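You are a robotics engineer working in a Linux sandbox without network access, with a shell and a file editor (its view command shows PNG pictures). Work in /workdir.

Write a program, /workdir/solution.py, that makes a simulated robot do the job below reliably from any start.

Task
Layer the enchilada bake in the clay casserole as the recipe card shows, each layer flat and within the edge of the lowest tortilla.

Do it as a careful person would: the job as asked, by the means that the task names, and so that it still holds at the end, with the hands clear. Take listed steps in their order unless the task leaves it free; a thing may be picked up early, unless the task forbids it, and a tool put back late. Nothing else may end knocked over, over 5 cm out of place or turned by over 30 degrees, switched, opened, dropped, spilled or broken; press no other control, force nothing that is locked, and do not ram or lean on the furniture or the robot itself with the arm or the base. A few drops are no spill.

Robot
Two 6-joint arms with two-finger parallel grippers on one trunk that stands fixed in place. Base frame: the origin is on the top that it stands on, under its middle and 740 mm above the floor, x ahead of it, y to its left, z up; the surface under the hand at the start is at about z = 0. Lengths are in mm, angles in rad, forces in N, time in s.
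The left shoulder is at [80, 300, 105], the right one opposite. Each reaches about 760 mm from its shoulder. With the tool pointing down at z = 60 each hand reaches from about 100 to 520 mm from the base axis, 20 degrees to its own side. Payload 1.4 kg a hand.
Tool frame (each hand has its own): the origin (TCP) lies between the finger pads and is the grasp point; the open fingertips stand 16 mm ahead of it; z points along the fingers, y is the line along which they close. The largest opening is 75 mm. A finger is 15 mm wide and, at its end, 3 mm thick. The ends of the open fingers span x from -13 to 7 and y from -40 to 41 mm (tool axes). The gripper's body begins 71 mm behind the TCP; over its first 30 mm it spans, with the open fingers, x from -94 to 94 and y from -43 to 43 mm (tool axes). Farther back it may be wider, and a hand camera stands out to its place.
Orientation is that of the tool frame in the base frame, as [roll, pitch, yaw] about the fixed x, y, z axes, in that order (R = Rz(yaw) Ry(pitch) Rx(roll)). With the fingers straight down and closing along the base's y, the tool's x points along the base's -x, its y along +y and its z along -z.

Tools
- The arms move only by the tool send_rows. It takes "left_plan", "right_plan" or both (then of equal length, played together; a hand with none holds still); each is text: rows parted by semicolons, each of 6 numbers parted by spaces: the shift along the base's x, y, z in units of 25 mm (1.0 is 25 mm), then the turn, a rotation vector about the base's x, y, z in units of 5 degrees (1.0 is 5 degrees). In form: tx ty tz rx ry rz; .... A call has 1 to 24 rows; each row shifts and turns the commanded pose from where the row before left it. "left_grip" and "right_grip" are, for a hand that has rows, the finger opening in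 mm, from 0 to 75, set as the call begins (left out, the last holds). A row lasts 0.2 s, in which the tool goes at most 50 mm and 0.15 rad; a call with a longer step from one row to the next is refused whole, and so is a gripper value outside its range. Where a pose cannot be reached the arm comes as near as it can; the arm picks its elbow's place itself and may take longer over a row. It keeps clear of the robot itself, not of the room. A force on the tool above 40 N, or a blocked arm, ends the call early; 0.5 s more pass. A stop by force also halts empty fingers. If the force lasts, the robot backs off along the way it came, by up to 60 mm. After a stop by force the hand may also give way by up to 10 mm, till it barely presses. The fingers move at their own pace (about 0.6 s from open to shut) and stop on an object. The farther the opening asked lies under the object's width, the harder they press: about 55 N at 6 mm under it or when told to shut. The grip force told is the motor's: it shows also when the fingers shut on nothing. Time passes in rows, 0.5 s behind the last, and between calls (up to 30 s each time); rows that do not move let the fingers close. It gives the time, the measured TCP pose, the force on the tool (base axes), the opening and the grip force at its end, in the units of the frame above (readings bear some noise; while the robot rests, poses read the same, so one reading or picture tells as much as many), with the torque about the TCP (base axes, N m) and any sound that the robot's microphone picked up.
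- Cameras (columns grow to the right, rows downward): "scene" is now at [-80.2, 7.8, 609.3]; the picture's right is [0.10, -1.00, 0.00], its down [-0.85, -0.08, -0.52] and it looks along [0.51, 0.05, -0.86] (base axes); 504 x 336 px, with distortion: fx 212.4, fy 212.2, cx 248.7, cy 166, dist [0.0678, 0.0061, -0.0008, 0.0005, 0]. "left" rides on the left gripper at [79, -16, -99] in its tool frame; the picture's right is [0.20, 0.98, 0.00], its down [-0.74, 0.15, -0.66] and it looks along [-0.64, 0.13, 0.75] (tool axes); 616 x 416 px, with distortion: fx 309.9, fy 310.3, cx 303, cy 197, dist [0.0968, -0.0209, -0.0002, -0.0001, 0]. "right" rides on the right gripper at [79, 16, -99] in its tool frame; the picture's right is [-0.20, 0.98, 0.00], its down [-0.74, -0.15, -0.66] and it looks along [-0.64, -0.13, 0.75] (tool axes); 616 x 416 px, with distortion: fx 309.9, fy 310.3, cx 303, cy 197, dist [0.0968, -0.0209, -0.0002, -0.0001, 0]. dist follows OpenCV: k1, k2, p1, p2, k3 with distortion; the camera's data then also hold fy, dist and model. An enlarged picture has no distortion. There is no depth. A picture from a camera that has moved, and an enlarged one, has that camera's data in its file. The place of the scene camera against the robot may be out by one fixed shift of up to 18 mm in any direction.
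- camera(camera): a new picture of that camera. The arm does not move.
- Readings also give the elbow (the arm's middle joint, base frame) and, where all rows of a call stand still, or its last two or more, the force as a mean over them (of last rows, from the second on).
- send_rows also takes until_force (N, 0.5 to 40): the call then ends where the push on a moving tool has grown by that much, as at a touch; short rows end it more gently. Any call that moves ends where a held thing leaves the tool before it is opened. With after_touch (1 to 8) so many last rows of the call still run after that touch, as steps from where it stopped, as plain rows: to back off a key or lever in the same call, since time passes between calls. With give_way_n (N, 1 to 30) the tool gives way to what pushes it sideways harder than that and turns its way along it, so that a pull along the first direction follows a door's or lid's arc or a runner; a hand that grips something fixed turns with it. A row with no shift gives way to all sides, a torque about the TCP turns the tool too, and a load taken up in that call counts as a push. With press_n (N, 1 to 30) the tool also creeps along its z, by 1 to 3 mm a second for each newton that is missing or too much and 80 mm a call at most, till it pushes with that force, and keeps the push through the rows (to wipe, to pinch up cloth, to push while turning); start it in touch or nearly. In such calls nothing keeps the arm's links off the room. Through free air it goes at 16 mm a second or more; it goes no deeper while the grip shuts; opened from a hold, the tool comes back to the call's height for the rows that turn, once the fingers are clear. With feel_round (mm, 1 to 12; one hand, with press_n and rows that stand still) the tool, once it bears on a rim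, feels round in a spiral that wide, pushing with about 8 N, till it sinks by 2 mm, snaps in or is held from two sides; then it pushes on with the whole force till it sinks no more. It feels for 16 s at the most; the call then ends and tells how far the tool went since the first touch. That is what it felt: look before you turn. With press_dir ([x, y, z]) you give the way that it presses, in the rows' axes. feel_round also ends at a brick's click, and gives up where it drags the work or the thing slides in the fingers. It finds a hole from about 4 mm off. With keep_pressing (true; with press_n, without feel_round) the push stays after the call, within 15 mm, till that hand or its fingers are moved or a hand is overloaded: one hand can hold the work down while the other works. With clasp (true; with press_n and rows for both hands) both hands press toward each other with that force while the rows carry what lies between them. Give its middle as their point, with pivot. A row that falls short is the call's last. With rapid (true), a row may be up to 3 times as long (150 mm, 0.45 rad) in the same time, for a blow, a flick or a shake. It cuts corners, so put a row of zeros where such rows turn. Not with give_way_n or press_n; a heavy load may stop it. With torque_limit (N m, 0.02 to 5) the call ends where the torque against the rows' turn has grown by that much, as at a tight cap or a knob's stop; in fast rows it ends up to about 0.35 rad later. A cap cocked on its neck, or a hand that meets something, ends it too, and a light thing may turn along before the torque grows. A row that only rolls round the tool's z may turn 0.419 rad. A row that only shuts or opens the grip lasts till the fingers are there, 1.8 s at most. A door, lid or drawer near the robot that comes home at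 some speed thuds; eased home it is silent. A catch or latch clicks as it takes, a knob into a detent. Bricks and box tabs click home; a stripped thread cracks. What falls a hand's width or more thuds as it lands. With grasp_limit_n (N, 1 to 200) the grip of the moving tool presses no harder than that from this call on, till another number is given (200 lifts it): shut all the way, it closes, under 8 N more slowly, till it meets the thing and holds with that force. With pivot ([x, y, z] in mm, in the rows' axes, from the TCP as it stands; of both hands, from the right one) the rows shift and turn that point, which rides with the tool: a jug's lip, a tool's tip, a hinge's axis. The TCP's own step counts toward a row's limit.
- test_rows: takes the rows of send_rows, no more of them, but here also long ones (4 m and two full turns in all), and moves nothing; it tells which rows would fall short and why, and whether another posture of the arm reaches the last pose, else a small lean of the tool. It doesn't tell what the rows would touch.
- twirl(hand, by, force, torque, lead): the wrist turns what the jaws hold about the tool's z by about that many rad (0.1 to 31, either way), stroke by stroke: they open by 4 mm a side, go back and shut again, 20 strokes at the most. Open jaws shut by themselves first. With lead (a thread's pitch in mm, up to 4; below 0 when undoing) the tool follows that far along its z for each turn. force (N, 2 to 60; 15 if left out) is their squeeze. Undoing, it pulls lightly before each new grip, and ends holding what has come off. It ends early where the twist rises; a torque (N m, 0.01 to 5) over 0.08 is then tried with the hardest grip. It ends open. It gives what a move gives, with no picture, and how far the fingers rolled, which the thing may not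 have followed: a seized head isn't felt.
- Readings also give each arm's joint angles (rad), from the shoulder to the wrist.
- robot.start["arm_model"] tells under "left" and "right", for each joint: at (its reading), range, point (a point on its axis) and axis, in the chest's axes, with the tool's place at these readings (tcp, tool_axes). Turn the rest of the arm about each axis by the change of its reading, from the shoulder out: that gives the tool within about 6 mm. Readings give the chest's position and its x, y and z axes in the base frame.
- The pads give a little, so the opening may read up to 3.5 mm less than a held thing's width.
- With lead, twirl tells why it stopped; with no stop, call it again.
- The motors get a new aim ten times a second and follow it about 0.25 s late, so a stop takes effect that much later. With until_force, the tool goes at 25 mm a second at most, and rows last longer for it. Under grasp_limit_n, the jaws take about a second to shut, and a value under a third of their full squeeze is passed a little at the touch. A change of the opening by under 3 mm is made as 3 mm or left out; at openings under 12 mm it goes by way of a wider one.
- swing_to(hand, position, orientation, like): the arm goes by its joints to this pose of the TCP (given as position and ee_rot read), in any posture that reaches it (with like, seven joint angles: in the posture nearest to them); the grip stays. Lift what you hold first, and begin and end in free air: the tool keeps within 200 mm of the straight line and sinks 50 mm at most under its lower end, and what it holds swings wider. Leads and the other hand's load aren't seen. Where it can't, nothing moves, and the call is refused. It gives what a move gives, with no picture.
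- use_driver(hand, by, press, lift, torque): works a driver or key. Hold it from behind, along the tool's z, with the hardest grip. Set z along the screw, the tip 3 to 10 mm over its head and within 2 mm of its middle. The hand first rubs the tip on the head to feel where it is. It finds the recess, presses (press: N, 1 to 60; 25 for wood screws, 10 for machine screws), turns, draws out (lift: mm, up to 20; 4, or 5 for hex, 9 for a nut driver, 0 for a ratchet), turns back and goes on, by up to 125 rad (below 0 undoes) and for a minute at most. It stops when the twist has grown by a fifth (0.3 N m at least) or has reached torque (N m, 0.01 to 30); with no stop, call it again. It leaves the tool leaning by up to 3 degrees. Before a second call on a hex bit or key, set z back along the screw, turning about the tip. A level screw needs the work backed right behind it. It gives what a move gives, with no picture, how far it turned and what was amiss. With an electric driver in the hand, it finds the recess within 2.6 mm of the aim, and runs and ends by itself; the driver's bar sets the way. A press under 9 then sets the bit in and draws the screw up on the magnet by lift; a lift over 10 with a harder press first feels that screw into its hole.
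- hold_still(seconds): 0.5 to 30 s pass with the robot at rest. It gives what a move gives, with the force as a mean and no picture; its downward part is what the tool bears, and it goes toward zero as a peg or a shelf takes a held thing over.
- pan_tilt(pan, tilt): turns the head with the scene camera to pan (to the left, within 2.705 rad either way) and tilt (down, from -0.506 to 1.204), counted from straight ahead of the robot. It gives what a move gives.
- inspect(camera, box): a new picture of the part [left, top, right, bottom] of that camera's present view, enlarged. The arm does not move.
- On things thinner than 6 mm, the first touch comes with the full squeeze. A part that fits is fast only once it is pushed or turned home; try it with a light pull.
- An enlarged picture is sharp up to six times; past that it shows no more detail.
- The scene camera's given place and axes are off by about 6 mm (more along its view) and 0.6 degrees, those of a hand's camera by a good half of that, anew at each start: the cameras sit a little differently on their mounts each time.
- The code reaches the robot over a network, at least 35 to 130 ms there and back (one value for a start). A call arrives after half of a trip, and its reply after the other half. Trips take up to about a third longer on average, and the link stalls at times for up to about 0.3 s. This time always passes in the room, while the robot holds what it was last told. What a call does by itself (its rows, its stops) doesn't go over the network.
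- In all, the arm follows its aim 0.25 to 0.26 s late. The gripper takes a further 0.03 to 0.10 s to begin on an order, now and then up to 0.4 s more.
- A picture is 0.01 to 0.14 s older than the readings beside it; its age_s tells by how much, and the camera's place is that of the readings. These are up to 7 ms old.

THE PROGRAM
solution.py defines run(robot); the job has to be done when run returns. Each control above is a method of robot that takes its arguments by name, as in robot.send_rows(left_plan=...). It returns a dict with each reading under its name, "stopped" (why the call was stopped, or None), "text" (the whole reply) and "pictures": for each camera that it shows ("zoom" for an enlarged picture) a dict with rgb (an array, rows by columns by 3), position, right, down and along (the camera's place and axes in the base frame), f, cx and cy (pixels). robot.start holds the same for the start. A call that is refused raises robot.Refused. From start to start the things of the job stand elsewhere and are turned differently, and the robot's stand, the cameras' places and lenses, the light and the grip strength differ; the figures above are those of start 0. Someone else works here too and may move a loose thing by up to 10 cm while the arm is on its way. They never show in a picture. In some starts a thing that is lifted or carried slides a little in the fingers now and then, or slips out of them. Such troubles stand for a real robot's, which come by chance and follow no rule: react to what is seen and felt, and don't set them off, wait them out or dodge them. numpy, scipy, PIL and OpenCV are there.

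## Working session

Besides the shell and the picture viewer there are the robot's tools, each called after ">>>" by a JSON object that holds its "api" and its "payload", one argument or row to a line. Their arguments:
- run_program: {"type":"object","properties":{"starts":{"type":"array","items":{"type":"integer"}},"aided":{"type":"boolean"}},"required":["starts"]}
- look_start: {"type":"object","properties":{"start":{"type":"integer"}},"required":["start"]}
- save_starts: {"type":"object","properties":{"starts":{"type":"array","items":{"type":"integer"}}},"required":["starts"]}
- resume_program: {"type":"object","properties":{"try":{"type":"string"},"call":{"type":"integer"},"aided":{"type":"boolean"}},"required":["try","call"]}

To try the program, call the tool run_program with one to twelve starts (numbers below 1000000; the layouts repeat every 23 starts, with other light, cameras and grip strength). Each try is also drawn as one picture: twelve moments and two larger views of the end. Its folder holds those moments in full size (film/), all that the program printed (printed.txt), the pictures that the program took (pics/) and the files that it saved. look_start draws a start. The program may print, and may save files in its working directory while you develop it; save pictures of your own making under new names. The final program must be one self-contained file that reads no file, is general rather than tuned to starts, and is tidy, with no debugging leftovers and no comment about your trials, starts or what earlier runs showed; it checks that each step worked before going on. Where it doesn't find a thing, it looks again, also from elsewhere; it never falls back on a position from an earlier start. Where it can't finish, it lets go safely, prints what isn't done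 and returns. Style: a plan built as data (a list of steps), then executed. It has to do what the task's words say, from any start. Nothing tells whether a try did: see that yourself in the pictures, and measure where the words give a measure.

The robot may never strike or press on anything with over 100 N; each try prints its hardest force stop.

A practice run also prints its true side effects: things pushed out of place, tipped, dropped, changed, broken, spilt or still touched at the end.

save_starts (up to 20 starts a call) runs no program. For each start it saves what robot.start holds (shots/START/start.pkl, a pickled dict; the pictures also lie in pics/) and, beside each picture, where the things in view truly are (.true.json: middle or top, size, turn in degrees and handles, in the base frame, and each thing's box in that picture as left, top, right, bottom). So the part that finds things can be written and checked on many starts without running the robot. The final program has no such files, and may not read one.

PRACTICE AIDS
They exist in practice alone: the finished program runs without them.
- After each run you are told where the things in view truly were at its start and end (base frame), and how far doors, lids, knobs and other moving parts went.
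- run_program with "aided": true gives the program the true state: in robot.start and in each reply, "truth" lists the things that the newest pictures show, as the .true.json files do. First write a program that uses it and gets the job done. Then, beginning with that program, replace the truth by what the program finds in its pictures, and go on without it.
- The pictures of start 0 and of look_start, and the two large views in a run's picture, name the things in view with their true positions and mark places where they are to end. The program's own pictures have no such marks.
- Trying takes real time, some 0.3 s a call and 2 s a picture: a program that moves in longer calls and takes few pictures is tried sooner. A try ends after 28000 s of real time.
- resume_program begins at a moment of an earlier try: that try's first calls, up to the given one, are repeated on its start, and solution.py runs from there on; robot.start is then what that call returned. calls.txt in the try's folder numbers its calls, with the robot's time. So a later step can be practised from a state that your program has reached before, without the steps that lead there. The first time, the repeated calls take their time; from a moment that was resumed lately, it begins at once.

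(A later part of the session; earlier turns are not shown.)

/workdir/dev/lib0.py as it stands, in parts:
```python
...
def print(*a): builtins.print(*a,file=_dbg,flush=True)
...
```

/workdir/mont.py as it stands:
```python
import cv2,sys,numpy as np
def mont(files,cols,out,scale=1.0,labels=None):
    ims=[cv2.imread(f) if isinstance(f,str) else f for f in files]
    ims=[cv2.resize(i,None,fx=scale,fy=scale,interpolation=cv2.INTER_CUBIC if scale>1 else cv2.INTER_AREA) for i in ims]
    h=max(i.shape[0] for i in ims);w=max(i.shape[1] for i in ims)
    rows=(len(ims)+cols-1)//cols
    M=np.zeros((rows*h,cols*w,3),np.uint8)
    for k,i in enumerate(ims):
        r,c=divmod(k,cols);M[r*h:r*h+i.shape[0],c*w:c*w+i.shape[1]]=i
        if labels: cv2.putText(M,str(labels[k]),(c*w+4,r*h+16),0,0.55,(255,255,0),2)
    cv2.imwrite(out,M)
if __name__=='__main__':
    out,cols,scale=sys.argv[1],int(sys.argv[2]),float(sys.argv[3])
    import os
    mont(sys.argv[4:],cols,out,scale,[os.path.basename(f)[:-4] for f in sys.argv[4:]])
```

View /workdir/tmp/m0.png

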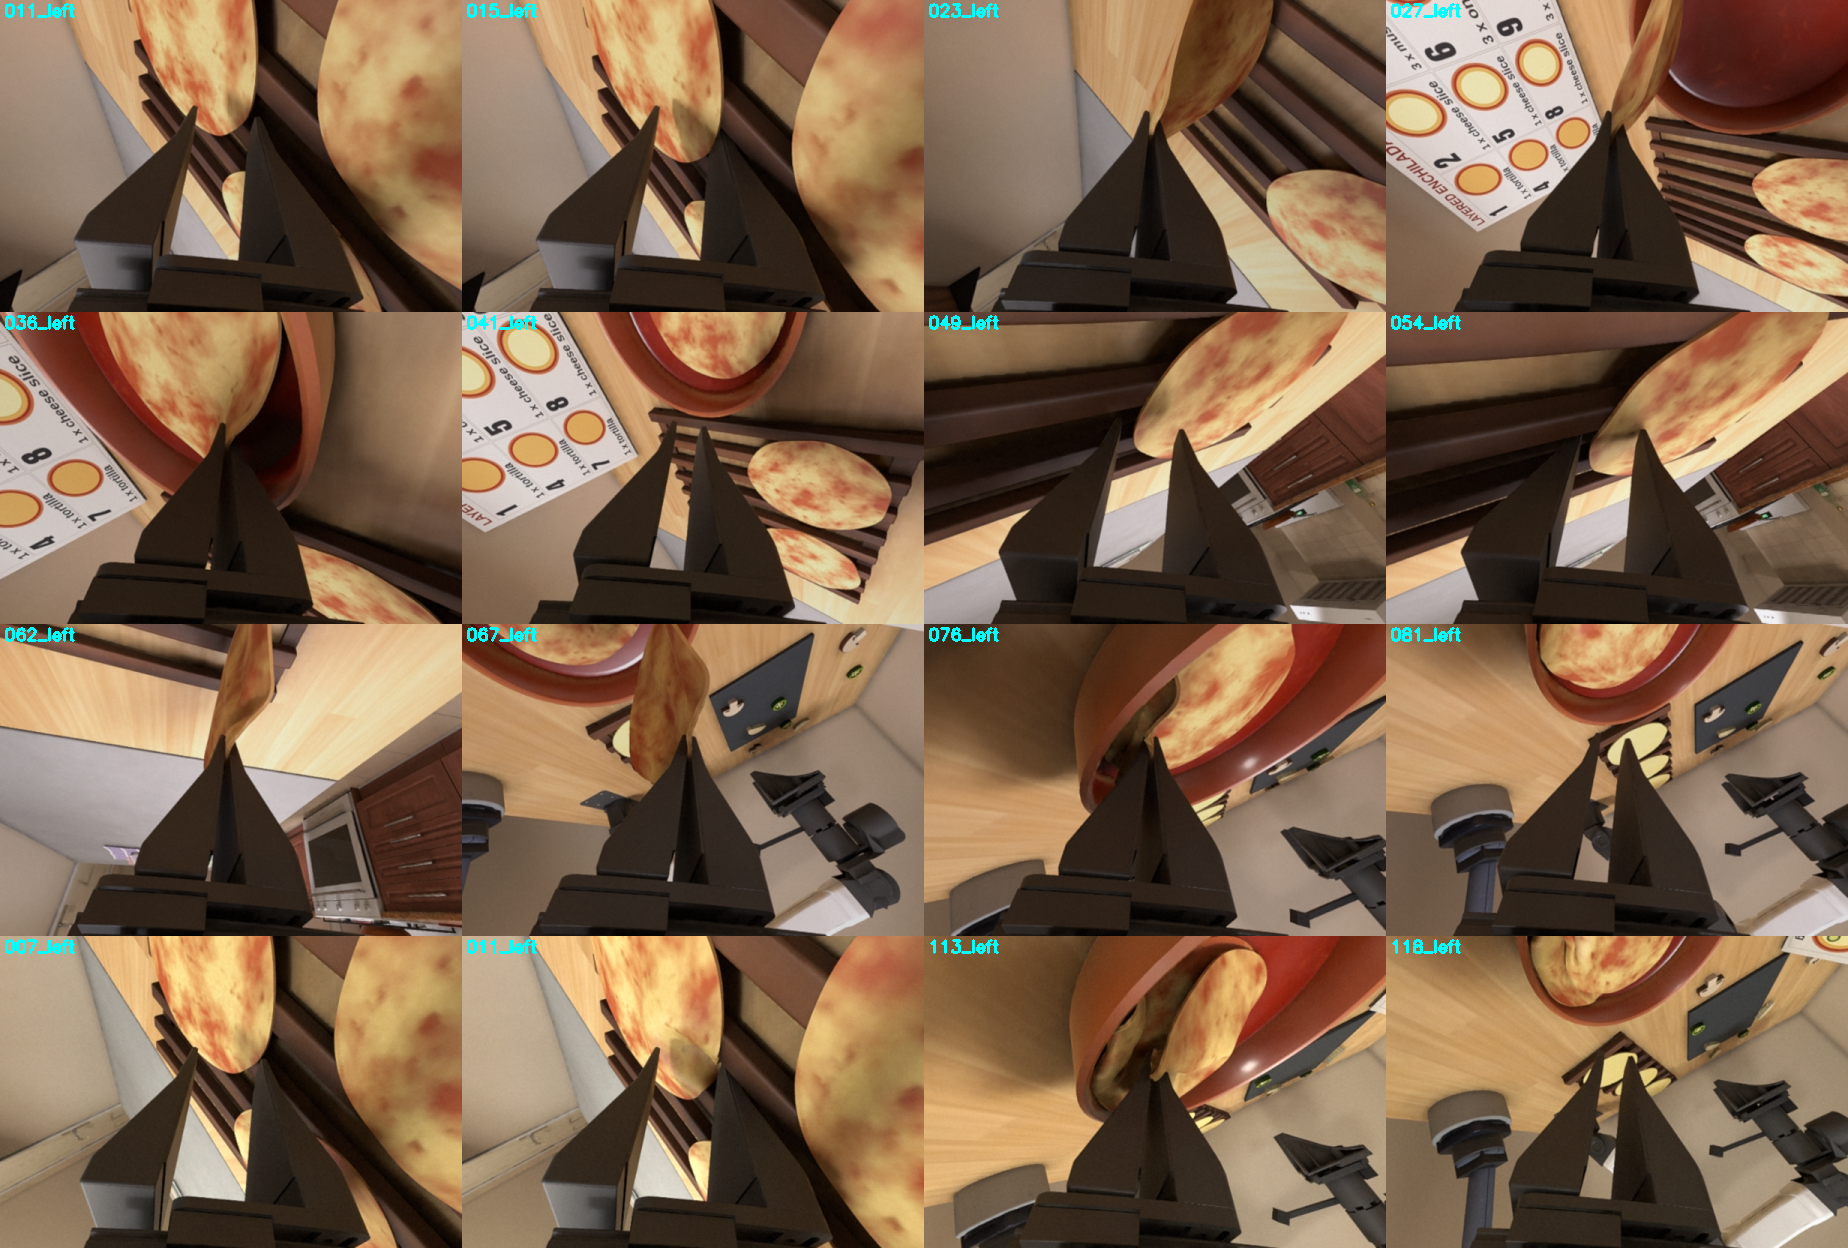

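View /workdir/tmp/m1.png

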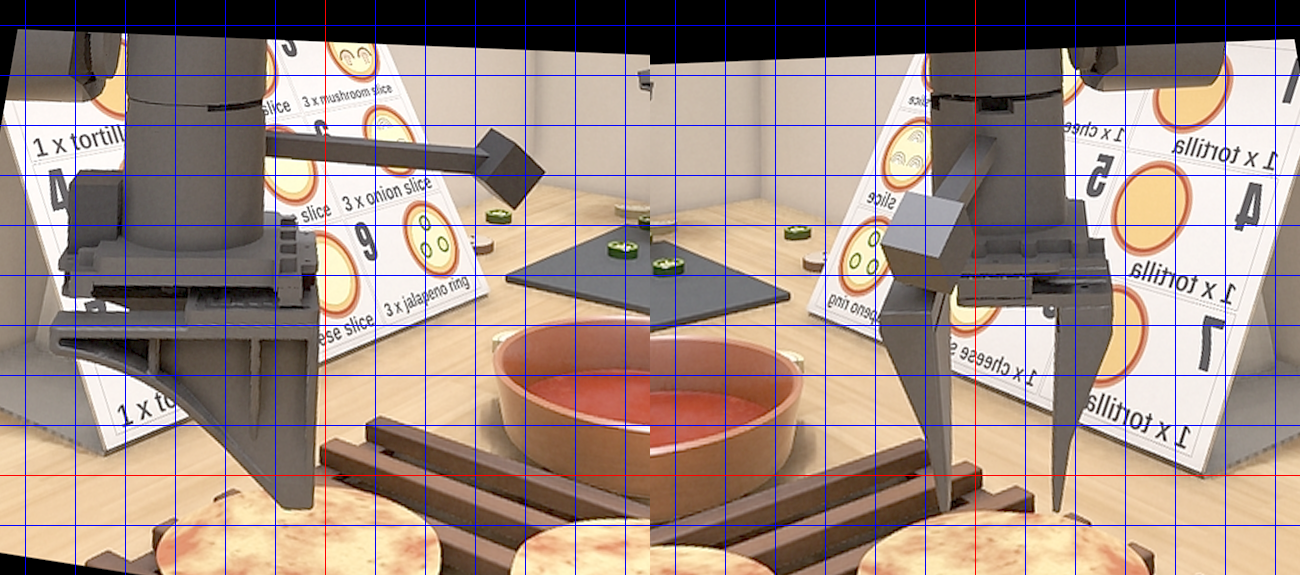

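```bash
cd /workdir && ls -la . dev runs | head -80 && cat dev/lib0.py && cat dev/cam0.py && cat exp.py
```

```text
.:
total 60
drwxr-xr-x  8 agent agent 4096 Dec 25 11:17 .
drwxr-xr-x 22 root  root  4096 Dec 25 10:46 ..
-rw-r--r--  1 agent agent 2384 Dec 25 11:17 an1.py
drwxr-xr-x  2 agent agent 4096 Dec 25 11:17 dev
-rw-r--r--  1 agent agent 2868 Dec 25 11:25 exp.py
-rw-r--r--  1 agent agent 1655 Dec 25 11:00 kin.py
-rw-r--r--  1 agent agent  807 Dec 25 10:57 mont.py
drwxr-xr-x  2 agent agent 4096 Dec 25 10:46 pics
drwxr-xr-x 16 agent agent 4096 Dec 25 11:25 runs
drwxr-xr-x 42 agent agent 4096 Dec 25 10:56 shots
-rw-r--r--  1 agent agent 8977 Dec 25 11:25 solution.py
drwxr-xr-x  3 agent agent 4096 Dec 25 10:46 start0
drwxr-xr-x  2 agent agent 4096 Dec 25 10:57 tmp

dev:
total 20
drwxr-xr-x 2 agent agent 4096 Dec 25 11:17 .
drwxr-xr-x 8 agent agent 4096 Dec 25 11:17 ..
-rw-r--r-- 1 agent agent 1228 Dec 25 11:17 cam0.py
-rw-r--r-- 1 agent agent 6109 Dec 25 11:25 lib0.py

runs:
total 64
drwxr-xr-x 16 agent agent 4096 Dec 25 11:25 .
drwxr-xr-x  8 agent agent 4096 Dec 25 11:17 ..
drwxr-xr-x  3 agent agent 4096 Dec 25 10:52 002_start1
drwxr-xr-x  4 agent agent 4096 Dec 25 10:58 004_start0
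drwxr-xr-x  4 agent agent 4096 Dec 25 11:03 005_start13
drwxr-xr-x  4 agent agent 4096 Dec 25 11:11 006_start13
drwxr-xr-x  4 agent agent 4096 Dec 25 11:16 007_start0
drwxr-xr-x  4 agent agent 4096 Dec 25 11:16 007_start19
drwxr-xr-x  4 agent agent 4096 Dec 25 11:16 007_start31
drwxr-xr-x  4 agent agent 4096 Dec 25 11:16 007_start5
drwxr-xr-x  4 agent agent 4096 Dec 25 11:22 008_start11
drwxr-xr-x  4 agent agent 4096 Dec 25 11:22 008_start13
drwxr-xr-x  4 agent agent 4096 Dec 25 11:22 008_start4
drwxr-xr-x  4 agent agent 4096 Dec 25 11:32 009_start11
drwxr-xr-x  4 agent agent 4096 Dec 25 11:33 009_start13
drwxr-xr-x  4 agent agent 4096 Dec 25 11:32 009_start4
import numpy as np, pickle, time, cv2
from scipy.spatial.transform import Rotation as Rot
np.set_printoptions(precision=1,suppress=True,linewidth=160)
SIDE={'left':1.0,'right':-1.0}
LIM=np.array([[-2.583,3.019],[-1.536,2.059],[0.035,3.054],[-1.536,1.536],[0.035,3.107],[-2.059,2.059]])
TCP=np.array([44.0,0,166.3])
def rx(t): c,s=np.cos(t),np.sin(t); return np.array([[1,0,0],[0,c,-s],[0,s,c]])
def ry(t): c,s=np.cos(t),np.sin(t); return np.array([[c,0,s],[0,1,0],[-s,0,c]])
def rz(t): c,s=np.cos(t),np.sin(t); return np.array([[c,-s,0],[s,c,0],[0,0,1]])
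def fk(hand,q,full=False):
    s=SIDE[hand]
    R0=rz(-s*q[0]); p0=np.array([60,300*s,105.])
    p1=p0+R0@[20,0,0]; R1=R0@ry(q[1]); p2=p1+R1@[0,0,264]
    R2=R1@ry(q[2]-np.pi/2); p3=p2+R2@[245,0,60]
    R3=R2@ry(q[3]); p4=p3+R3@[74,0,0]
    R4=R3@rz(s*(q[4]-np.pi/2))
    R=R4@rx(-s*q[5])@ry(np.pi/2); p=p4+R@TCP
    if full: return p,R,np.array([p0,p1,p2,p3,p4,p4]),np.array([[0,0,-s],R0[:,1],R0[:,1],R0[:,1],s*R3[:,2],-s*R4[:,0]])
    return p,R
def ik(hand,p,R):
    s=SIDE[hand]; z=R[:,2]; w=np.asarray(p,float)-R@TCP-[60,300*s,105.]
    yaw=np.arctan2(w[1],w[0]); R0=rz(yaw); zl=R0.T@z
    b=np.arcsin(np.clip(zl[1],-1,1)); f3=np.arctan2(-zl[2],zl[0])
    u=np.hypot(w[0],w[1])-20-74*np.cos(f3); v=w[2]+74*np.sin(f3)
    l1,l2=264,np.hypot(245,60); d=np.hypot(u,v)
    if d>l1+l2-0.5 or d<40: return None
    a=np.arctan2(u,v)-np.arccos((l1*l1+d*d-l2*l2)/(2*l1*d))
    f2=np.arctan2(-(v-l1*np.cos(a)),u-l1*np.sin(a))+np.arctan2(60,245)
    M=(R0@ry(f3)@rz(b)).T@R@ry(-np.pi/2)
    return np.array([-s*yaw,a,f2-a+np.pi/2,f3-f2,np.pi/2+s*b,-s*np.arctan2(M[2,1],M[1,1])])
def margin(q):
    return -9 if q is None else min((q-LIM[:,0]).min(),(LIM[:,1]-q).min())
def tool(heading,pitch,roll=0.):
    """heading, pitch below level of tool z (deg); roll about z."""
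    return rz(np.radians(heading))@ry(np.radians(pitch))@rx(np.radians(roll))@ry(np.pi/2)
LOG=[]
class Rig:
    def __init__(s,robot):
        s.robot=robot; s.r=robot.start
        s.cmd={h:s.pose(h) for h in SIDE}
    def pose(s,h): return np.array(s.r[h+'_position'],float),Rot.from_euler('xyz',s.r[h+'_ee_rot']).as_matrix()
    def q(s,h): return np.array(s.r[h+'_joint angles'])[[0,1,3,4,5,6]]
    def send(s,h,poses,grip=None,**kw):
        for k in range(0,len(poses),24):
            rows=[];p,R=s.cmd[h]
            for p1,R1 in poses[k:k+24]:
                rows.append(' '.join('%.4f'%v for v in np.r_[(p1-p)/25,Rot.from_matrix(R1@R.T).as_rotvec(degrees=True)/5]));p,R=p1,R1
            a={h+'_plan':';'.join(rows)}
            if grip is not None: a[h+'_grip']=grip
            s.r=s.robot.send_rows(**a,**kw); s.cmd[h]=(p,R)
            for key in s.r:
                if 'reach' in key or 'short' in key: print('  !!',key,s.r[key])
            if s.r['stopped']:
                print('  stopped:',s.r['stopped']); s.cmd[h]=s.pose(h); break
        return s.r
    def line(s,h,p1,R1=None,step=20,turn=0.1,start=None):
        p,R=start or s.cmd[h]; R1=R if R1 is None else R1; p1=np.array(p1,float)
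        rv=Rot.from_matrix(R1@R.T).as_rotvec()
        n=max(1,int(np.ceil(max(np.linalg.norm(p1-p)/step,np.linalg.norm(rv)/turn))))
        return [(p+(p1-p)*k/n,Rot.from_rotvec(rv*k/n).as_matrix()@R) for k in range(1,n+1)]
    def go(s,h,p1,R1=None,step=20,turn=0.1,grip=None,**kw):
        L=s.line(h,p1,R1,step,turn)
        m=min(margin(ik(h,*x)) for x in L)
        if m<0: print('  margin',m)
        return s.send(h,L,grip,**kw)
    def swing(s,h,p1,R1,grip=None):
        q0=ik(h,*s.cmd[h]); q1=ik(h,p1,R1); assert margin(q1)>0,(q1,p1)
        for n in range(1,100):
            L=[fk(h,q0+(q1-q0)*k/n) for k in range(n+1)]
            if all(np.linalg.norm(a[0]-b[0])<40 and Rot.from_matrix(a[1]@b[1].T).magnitude()<0.14 for a,b in zip(L,L[1:])): break
        return s.send(h,L[1:],grip)
    def grip(s,h,w,n=1,**kw): return s.send(h,[s.cmd[h]]*n,w,**kw)
    def show(s,h,tag=''):
        p,R=s.pose(h); pc,Rc=s.cmd[h]
        print(tag,'t',s.r['time'],'p',p,'p-cmd',p-pc,'rot-cmd',Rot.from_matrix(R@Rc.T).as_rotvec(degrees=True),'F',s.r[h+'_wrist_force'],'w',s.r[h+'_gripper_width'],s.r[h+'_gripper_force'])
    def snap(s,cam,tag=''):
        r=s.robot.camera(camera=cam); LOG.append(dict(tag=tag,cam=cam,pic=r['pictures'][cam],truth=r.get('truth'),read={k:v for k,v in s.r.items() if k not in('pictures','truth')},cmd=dict(s.cmd)))
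        s.truth=r.get('truth'); return r['pictures'][cam]
    def zoom(s,p,size=260,tag=''):
        c=s.robot.start['pictures']['scene']; v=np.array(p)-c['position']; d=v@c['along']
        x,y=v@c['right']/d,v@c['down']/d; k=1+c['dist'][0]*(x*x+y*y)
        u,w=c['cx']+c['f']*x*k,c['cy']+c['f']*y*k; hw=c['f']*size/d/2
        b=[int(max(0,u-hw)),int(max(0,w-hw*2/3)),int(min(503,u+hw)),int(min(335,w+hw*2/3))]
        r=s.robot.inspect(camera='scene',box=b); s.truth=r.get('truth'); return r['pictures']['zoom']
    def sheets(s,name):
        for t in s.truth or []:
            if name in t['name']: print('   ',{k:v for k,v in t.items() if k not in ('box','corners')})
def save(): pickle.dump(LOG,open('log.pkl','wb'))
import builtins
_dbg=open('dbg.txt','w')
def print(*a): builtins.print(*a,file=_dbg,flush=True)
def settle(g,h,p,R,n=2,tol=1.0,grip=None):
    for i in range(n):
        e=np.array(p)-g.pose(h)[0]
        if np.linalg.norm(e)<tol: break
        g.go(h,g.cmd[h][0]+e,grip=grip)
def summary(g,name,near):
    L=[t for t in g.truth if name in t['name']]
    if not L: print('   none');return
    t=min(L,key=lambda t:np.linalg.norm(np.array(t['centre'])-near))
    print('   ',name,'c',t['centre'],'top',t['top_z'],'open',t['lies_open'],'z',[c[2] for c in t['own_corners']]); return t
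def edge_tool(heading,pitch,sgn,beta=18):
    """sgn: +1 if tool y points up"""
    u=np.array([np.cos(np.radians(heading)),np.sin(np.radians(heading)),0]); t=np.radians(pitch)
    a=np.cos(t)*u-np.sin(t)*np.array([0,0,1.]); n=np.sin(t)*u+np.cos(t)*np.array([0,0,1.])
    y=sgn*n; R=np.c_[np.cross(y,a),y,a]@ry(-np.radians(beta))
    return R,a,n,u
TIP=np.array([-3,0,16.])
def flush(g,h,L,**kw): return g.send(h,L,**kw)
import numpy as np, cv2
class Cam:
    def __init__(s,pic):
        s.img=pic['rgb']; s.p=np.array(pic['position'],float)
        u,_,v=np.linalg.svd(np.array([pic['right'],pic['down'],pic['along']],float).T); s.R=u@v
        s.K=np.array([[pic['f'],0,pic['cx']],[0,pic.get('fy',pic['f']),pic['cy']],[0,0,1.]]); s.D=np.array(pic.get('dist',np.zeros(5)),float)
    def project(s,P):
        P=np.asarray(P,float); c=(P-s.p)@s.R; z=np.maximum(c[...,2],1e-3); x,y=c[...,0]/z,c[...,1]/z
        r2=np.minimum(x*x+y*y,3.0); k1,k2,p1,p2,k3=s.D; k=1+r2*(k1+r2*(k2+r2*k3))
        return np.stack([s.K[0,0]*(x*k+2*p1*x*y+p2*(r2+2*x*x))+s.K[0,2],s.K[1,1]*(y*k+p1*(r2+2*y*y)+2*p2*x*y)+s.K[1,2]],-1)
    def rays(s,uv):
        n=cv2.undistortPointsIter(np.asarray(uv,float).reshape(-1,1,2),s.K,s.D,None,None,(3,30,1e-6)).reshape(-1,2)
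        return np.c_[n,np.ones(len(n))]@s.R.T
    def ground(s,uv,z):
        d=s.rays(uv); return s.p+d*((z-s.p[2])/d[:,2])[:,None]
    def ortho(s,c,half,z,res=1.0):
        n=int(half/res); a=np.arange(-n,n+1)*res
        Y,X=np.meshgrid(c[1]-a,c[0]-a)
        uv=s.project(np.stack([X,Y,np.full_like(X,z)],-1)).astype(np.float32)
        return cv2.remap(s.img,uv[...,0],uv[...,1],cv2.INTER_LINEAR)
def run(robot):
    g=Rig(robot)
    T=robot.start['truth']
    cas=np.array([t for t in T if 'cass' in t['name']][0]['centre'])
    h='left'
    S=sorted([np.array(t['centre']) for t in T if 'tort' in t['name']],key=lambda c:c[0])
    A,B=sorted(S[:2],key=lambda c:c[1]); C=S[2]
    v=(B-A)/np.linalg.norm(B-A); ang=np.degrees(np.arctan2(v[1],v[0]))-90
    if int(cas[0])==318:
        cp=robot.start['pictures']['scene']['position']; p=np.array([300,480,120.]); az=np.degrees(np.arctan2(*(cp-p)[1::-1]))
        for a in (az-90,az-180):
            g.swing(h,p,tool(a,90),grip=40); z=g.zoom(p+[0,0,60],330); LOG.append(dict(tag='finger',pic=z,read=g.pose(h)))
    s,w={318:(16,32),276:(12,30),316:(20,36)}[int(cas[0])]
    for k,(c,off,hd) in enumerate(((C,0.5,ang),(B,5.3,ang+180),(A,-3.4,ang+180))):
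        best=None
        for pitch in range(45,80,3):
            for sgn in (1,-1):
                R,a,n,u=edge_tool(hd,pitch,sgn)
                E=c+off*v-69*u+[0,0,-1]
                p=E+s*a-2*n+w/2*n-R@TIP
                m=min(margin(ik(h,p+d,R)) for d in ([0,0,0],-40*a,[0,0,40]))
                if m>0.06 and (best is None or (pitch==best[0] and m>best[2])): best=(pitch,sgn,m,R,a,n,u,p)
        pitch,sgn,m,R,a,n,u,p=best; print('grasp',k,pitch,sgn,m,ik(h,p,R))
        g.go(h,g.cmd[h][0]*[1,1,0]+[0,0,120])
        g.swing(h,p-45*a+[0,0,5],R,grip=w); settle(g,h,p-(s+8)*a,R,3); g.show(h,'pre'); g.snap(h)
        g.go(h,g.cmd[h][0]+(s+8)*a,step=5); settle(g,h,p,R,1); g.show(h,'in'); print(g.pose(h)[0]-p); g.zoom(c+[0,0,30],260); g.snap(h)
        g.grip(h,0,2); g.show(h,'shut'); g.zoom(c+[0,0,30],260)
        R1=edge_tool(hd,max(pitch,75) if k else pitch,sgn)[0]
        g.go(h,g.cmd[h][0]+30*u+[0,0,70],R1,step=10); g.show(h,'up'); g.zoom(c+[0,0,60],300)
        az=np.degrees(np.arctan2(cas[1]-300,cas[0]-60))
        R1=edge_tool(hd,88 if k else pitch,sgn)[0]
        g.go(h,g.cmd[h][0]+30*u+[0,0,70],R1,step=10); g.show(h,'up'); g.zoom(c+[0,0,90],340); summary(g,'tort',p+[0,0,80]); g.snap(h)
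        R2,a2,n2,u2=edge_tool(az+40*sgn*0,62,sgn)
        tipat=lambda d,z: cas*[1,1,0]+d*u2+[0,0,z]-R2@TIP
        g.swing(h,tipat(30,185),R2); g.show(h,'over'); g.zoom(cas+[0,0,100],380); summary(g,'tort',cas+[0,0,100]); g.snap(h)
        g.go(h,tipat(35,135),step=10); g.zoom(cas+[0,0,70],340); summary(g,'tort',cas+[0,0,100])
        g.go(h,tipat(5,100),step=8)
        g.go(h,tipat(-30,60),step=8); g.zoom(cas+[0,0,70],340); summary(g,'tort',cas+[0,0,100])
        g.go(h,tipat(-69+s,22+2*k),step=8); g.show(h,'low'); g.zoom(cas+[0,0,50],300); summary(g,'tort',cas+[0,0,100]); g.snap(h)
        g.grip(h,14,2); g.go(h,g.cmd[h][0]-50*a2,step=8); g.go(h,g.cmd[h][0]+[0,0,70]); g.snap(h); g.zoom(cas,260)
        print('target',cas,'u',u2*100)
        for t in g.truth:
            if 'tort' in t['name']: summary(g,'tort',t['centre'])
    save()
```

View /workdir/start0/pics/000_scene.png

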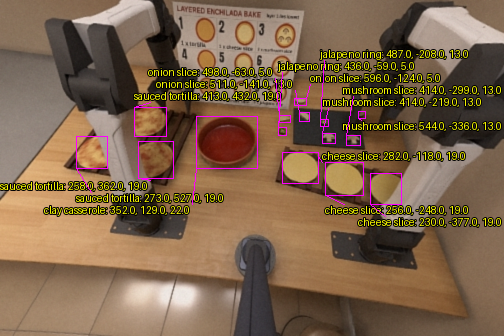

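```bash
cd /workdir && ls shots/0 shots/0/pics && cat shots/0/pics/*scene.true.json | python3 -c "
import json,sys
d=json.load(sys.stdin)
for t in (d if isinstance(d,list) else d.get('things',d)): print(t)
" | cut -c1-700; cat an1.py
```

```text
shots/0:
pics
start.pkl

shots/0/pics:
000_left.json
000_left.png
000_left.true.json
000_right.json
000_right.png
000_right.true.json
000_scene.json
000_scene.png
000_scene.true.json
{'name': 'sauced tortilla', 'centre': [258.0, 362.0, 19.0], 'corners': [[193.0, 380.0, 19.0], [240.0, 294.0, 19.0], [329.0, 356.0, 19.0], [258.0, 432.0, 19.0]], 'top_z': 19.0, 'own_corners': [[303.0, 310.0, 18.0], [311.0, 406.0, 19.0], [214.0, 415.0, 19.0], [206.0, 317.0, 19.0]], 'lies_open': 1.0, 'box': [138, 141, 173, 178]}
{'name': 'sauced tortilla', 'centre': [273.0, 527.0, 19.0], 'corners': [[213.0, 492.0, 18.0], [291.0, 462.0, 19.0], [338.0, 553.0, 19.0], [242.0, 591.0, 19.0]], 'top_z': 19.0, 'own_corners': [[338.0, 505.0, 19.0], [295.0, 592.0, 19.0], [207.0, 550.0, 19.0], [250.0, 461.0, 19.0]], 'lies_open': 1.0, 'box': [76, 136, 107, 168]}
{'name': 'sauced tortilla', 'centre': [413.0, 432.0, 19.0], 'corners': [[352.0, 404.0, 19.0], [436.0, 366.0, 19.0], [477.0, 462.0, 19.0], [377.0, 492.0, 19.0]], 'top_z': 19.0, 'own_corners': [[481.0, 447.0, 19.0], [399.0, 499.0, 19.0], [347.0, 418.0, 19.0], [428.0, 364.0, 19.0]], 'lies_open': 1.0, 'box': [134, 107, 166, 136]}
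{'name': 'cheese slice', 'centre': [282.0, -118.0, 19.0], 'corners': [[231.0, -95.0, 19.0], [264.0, -172.0, 19.0], [338.0, -130.0, 19.0], [286.0, -62.0, 19.0]], 'top_z': 19.0, 'own_corners': [[313.0, -165.0, 19.0], [328.0, -87.0, 19.0], [251.0, -72.0, 19.0], [235.0, -150.0, 19.0]], 'lies_open': 1.0, 'box': [282, 152, 318, 183]}
{'name': 'cheese slice', 'centre': [256.0, -248.0, 19.0], 'corners': [[201.0, -260.0, 19.0], [255.0, -304.0, 19.0], [313.0, -242.0, 19.0], [243.0, -192.0, 19.0]], 'top_z': 19.0, 'own_corners': [[303.0, -278.0, 19.0], [285.0, -201.0, 19.0], [208.0, -218.0, 19.0], [225.0, -296.0, 19.0]], 'lies_open': 1.0, 'box': [325, 162, 363, 195]}
{'name': 'cheese slice', 'centre': [230.0, -377.0, 19.0], 'corners': [[175.0, -378.0, 19.0], [230.0, -434.0, 19.0], [287.0, -377.0, 19.0], [221.0, -322.0, 19.0]], 'top_z': 19.0, 'own_corners': [[286.0, -385.0, 19.0], [238.0, -323.0, 19.0], [175.0, -369.0, 19.0], [221.0, -433.0, 19.0]], 'lies_open': 1.0, 'box': [370, 173, 401, 204]}
{'name': 'mushroom slice', 'centre': [544.0, -336.0, 13.0], 'size': [39.0, 36.0, 10.0], 'yaw': 103.0, 'tilt': 0, 'foot_top_z': [8.0, 18.0], 'box': [358, 111, 365, 118]}
{'name': 'mushroom slice', 'centre': [414.0, -219.0, 13.0], 'size': [39.0, 36.0, 10.0], 'yaw': -90.0, 'tilt': 0, 'foot_top_z': [8.0, 18.0], 'box': [322, 133, 335, 143]}
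{'name': 'mushroom slice', 'centre': [414.0, -299.0, 13.0], 'size': [39.0, 36.0, 10.0], 'yaw': -83.0, 'tilt': 0, 'foot_top_z': [8.0, 18.0], 'box': [346, 135, 360, 145]}
{'name': 'onion slice', 'centre': [511.0, -141.0, 13.0], 'size': [45.0, 22.0, 10.0], 'yaw': -139.0, 'tilt': 0, 'foot_top_z': [8.0, 18.0], 'box': [299, 112, 309, 121]}
{'name': 'onion slice', 'centre': [596.0, -124.0, 5.0], 'size': [45.0, 22.0, 10.0], 'yaw': 88.0, 'tilt': 0, 'foot_top_z': [0.0, 10.0], 'box': [294, 98, 306, 105]}
{'name': 'onion slice', 'centre': [498.0, -63.0, 5.0], 'size': [45.0, 22.0, 10.0], 'yaw': -70.0, 'tilt': 0, 'foot_top_z': [0.0, 10.0], 'box': [279, 115, 290, 122]}
{'name': 'jalapeno ring', 'centre': [436.0, -59.0, 5.0], 'size': [28.0, 28.0, 10.0], 'yaw': 172.0, 'tilt': 0, 'foot_top_z': [0.0, 10.0], 'box': [278, 127, 286, 135]}
{'name': 'jalapeno ring', 'centre': [622.0, -341.0, 5.0], 'size': [28.0, 28.0, 10.0], 'yaw': 172.0, 'tilt': 0, 'foot_top_z': [0.0, 10.0]}
{'name': 'jalapeno ring', 'centre': [487.0, -208.0, 13.0], 'size': [28.0, 28.0, 10.0], 'yaw': -179.0, 'tilt': 0, 'foot_top_z': [8.0, 18.0], 'box': [320, 119, 328, 126]}
{'name': 'clay casserole', 'centre': [352.0, 129.0, 22.0], 'size': [200.0, 200.0, 43.0], 'yaw': -96.0, 'tilt': 0, 'foot_top_z': [0.0, 43.0], 'box': [196, 116, 257, 168]}
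import sys,pickle; sys.path.insert(0,'dev')
from lib0 import *; from cam0 import *
from mont import mont
from scipy.optimize import least_squares
ang=np.linspace(0,2*np.pi,48,endpoint=False); circ=np.c_[np.cos(ang),np.sin(ang),0*ang]
def pts(t):
    n=t['name'];c=np.array(t['centre'])
    if 'tortilla' in n: return c+69*circ
    if 'cheese' in n: return c+56*circ
    if 'cass' in n: return np.r_[c*[1,1,0]+[0,0,43]+100*circ,c*[1,1,0]+90*circ]
    if 'jala' in n: return np.r_[c+[0,0,5]+14*circ,c-[0,0,5]+14*circ]
    sx,sy,sz=np.array(t['size'])/2
    if 'onion' in n:
        o=np.c_[22.5*circ[:25,0],22.5*circ[:25,1]-11,0*ang[:25]]
    elif 'mush' in n: o=np.r_[np.c_[19.5*circ[:25,0],19.5*circ[:25,1]-1.5,0*ang[:25]],[[6,-18,0],[-6,-18,0]]]
    elif 'card' in n: return None
    else: o=np.array([[sx,sy,0],[-sx,sy,0],[sx,-sy,0],[-sx,-sy,0]])
    o=o@rz(np.radians(t['yaw'])).T
    return np.r_[c+o+[0,0,sz],c+o-[0,0,sz]]
def fitpose(pic,truth,wp=0.03):
    c=Cam(pic);p0,R0=c.p.copy(),c.R.copy();H,W=c.img.shape[:2]
    T=[(pts(t),np.array(t['box'],float)) for t in truth if 'box' in t and pts(t) is not None]
    def res(x):
        c.R=Rot.from_rotvec(x[3:]).as_matrix()@R0;c.p=p0+x[:3];r=[]
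        for P,b in T:
            uv=c.project(P);m=np.r_[uv.min(0),uv.max(0)]
            ok=(uv[[uv[:,0].argmin(),uv[:,1].argmin(),uv[:,0].argmax(),uv[:,1].argmax()]])
            ok=(b>np.array([0,0,0,0]))&(b<[W,H,W,H])
            if (b[[0,1]]<-15).any() or b[2]>W+15 or b[3]>H+15: ok[:]=False
            r+=list((m-b)[ok])
        return np.r_[r,x[:3]*wp,x[3:]*3]
    o=least_squares(res,np.zeros(6),loss='soft_l1',f_scale=1.0,x_scale=[1,1,1,.005,.005,.005]); r=res(o.x)
    return c,o.x,len(r)-6,np.sqrt(np.mean(r[:-6]**2)) if len(r)>6 else 0
if __name__=='__main__':
  for s in (5,19):
    L=pickle.load(open(f'runs/007_start{s}/log.pkl','rb'))
    for e in L:
        if e['cam']=='zoom': continue
        h=e['cam']; c,x,n,rms=fitpose(e['pic'],e['truth'])
        if n<12: continue
        p=np.array(e['read'][h+'_position']);R=Rot.from_euler('xyz',e['read'][h+'_ee_rot']).as_matrix()
        dR=Rot.from_rotvec(x[3:]).as_matrix(); c0=Cam(e['pic'])
        dt=c.p+dR@(p-c0.p)-p
        print(s,h,n,'%.1f'%rms,'dcam',x[:3],'dtcp',dt,'rot(base)',np.degrees(x[3:]),'rot(tool)',np.degrees(R.T@x[3:]),np.round(np.array(e['read'][h+'_joint angles'])[[0,1,3,4,5,6]],2).tolist())
```

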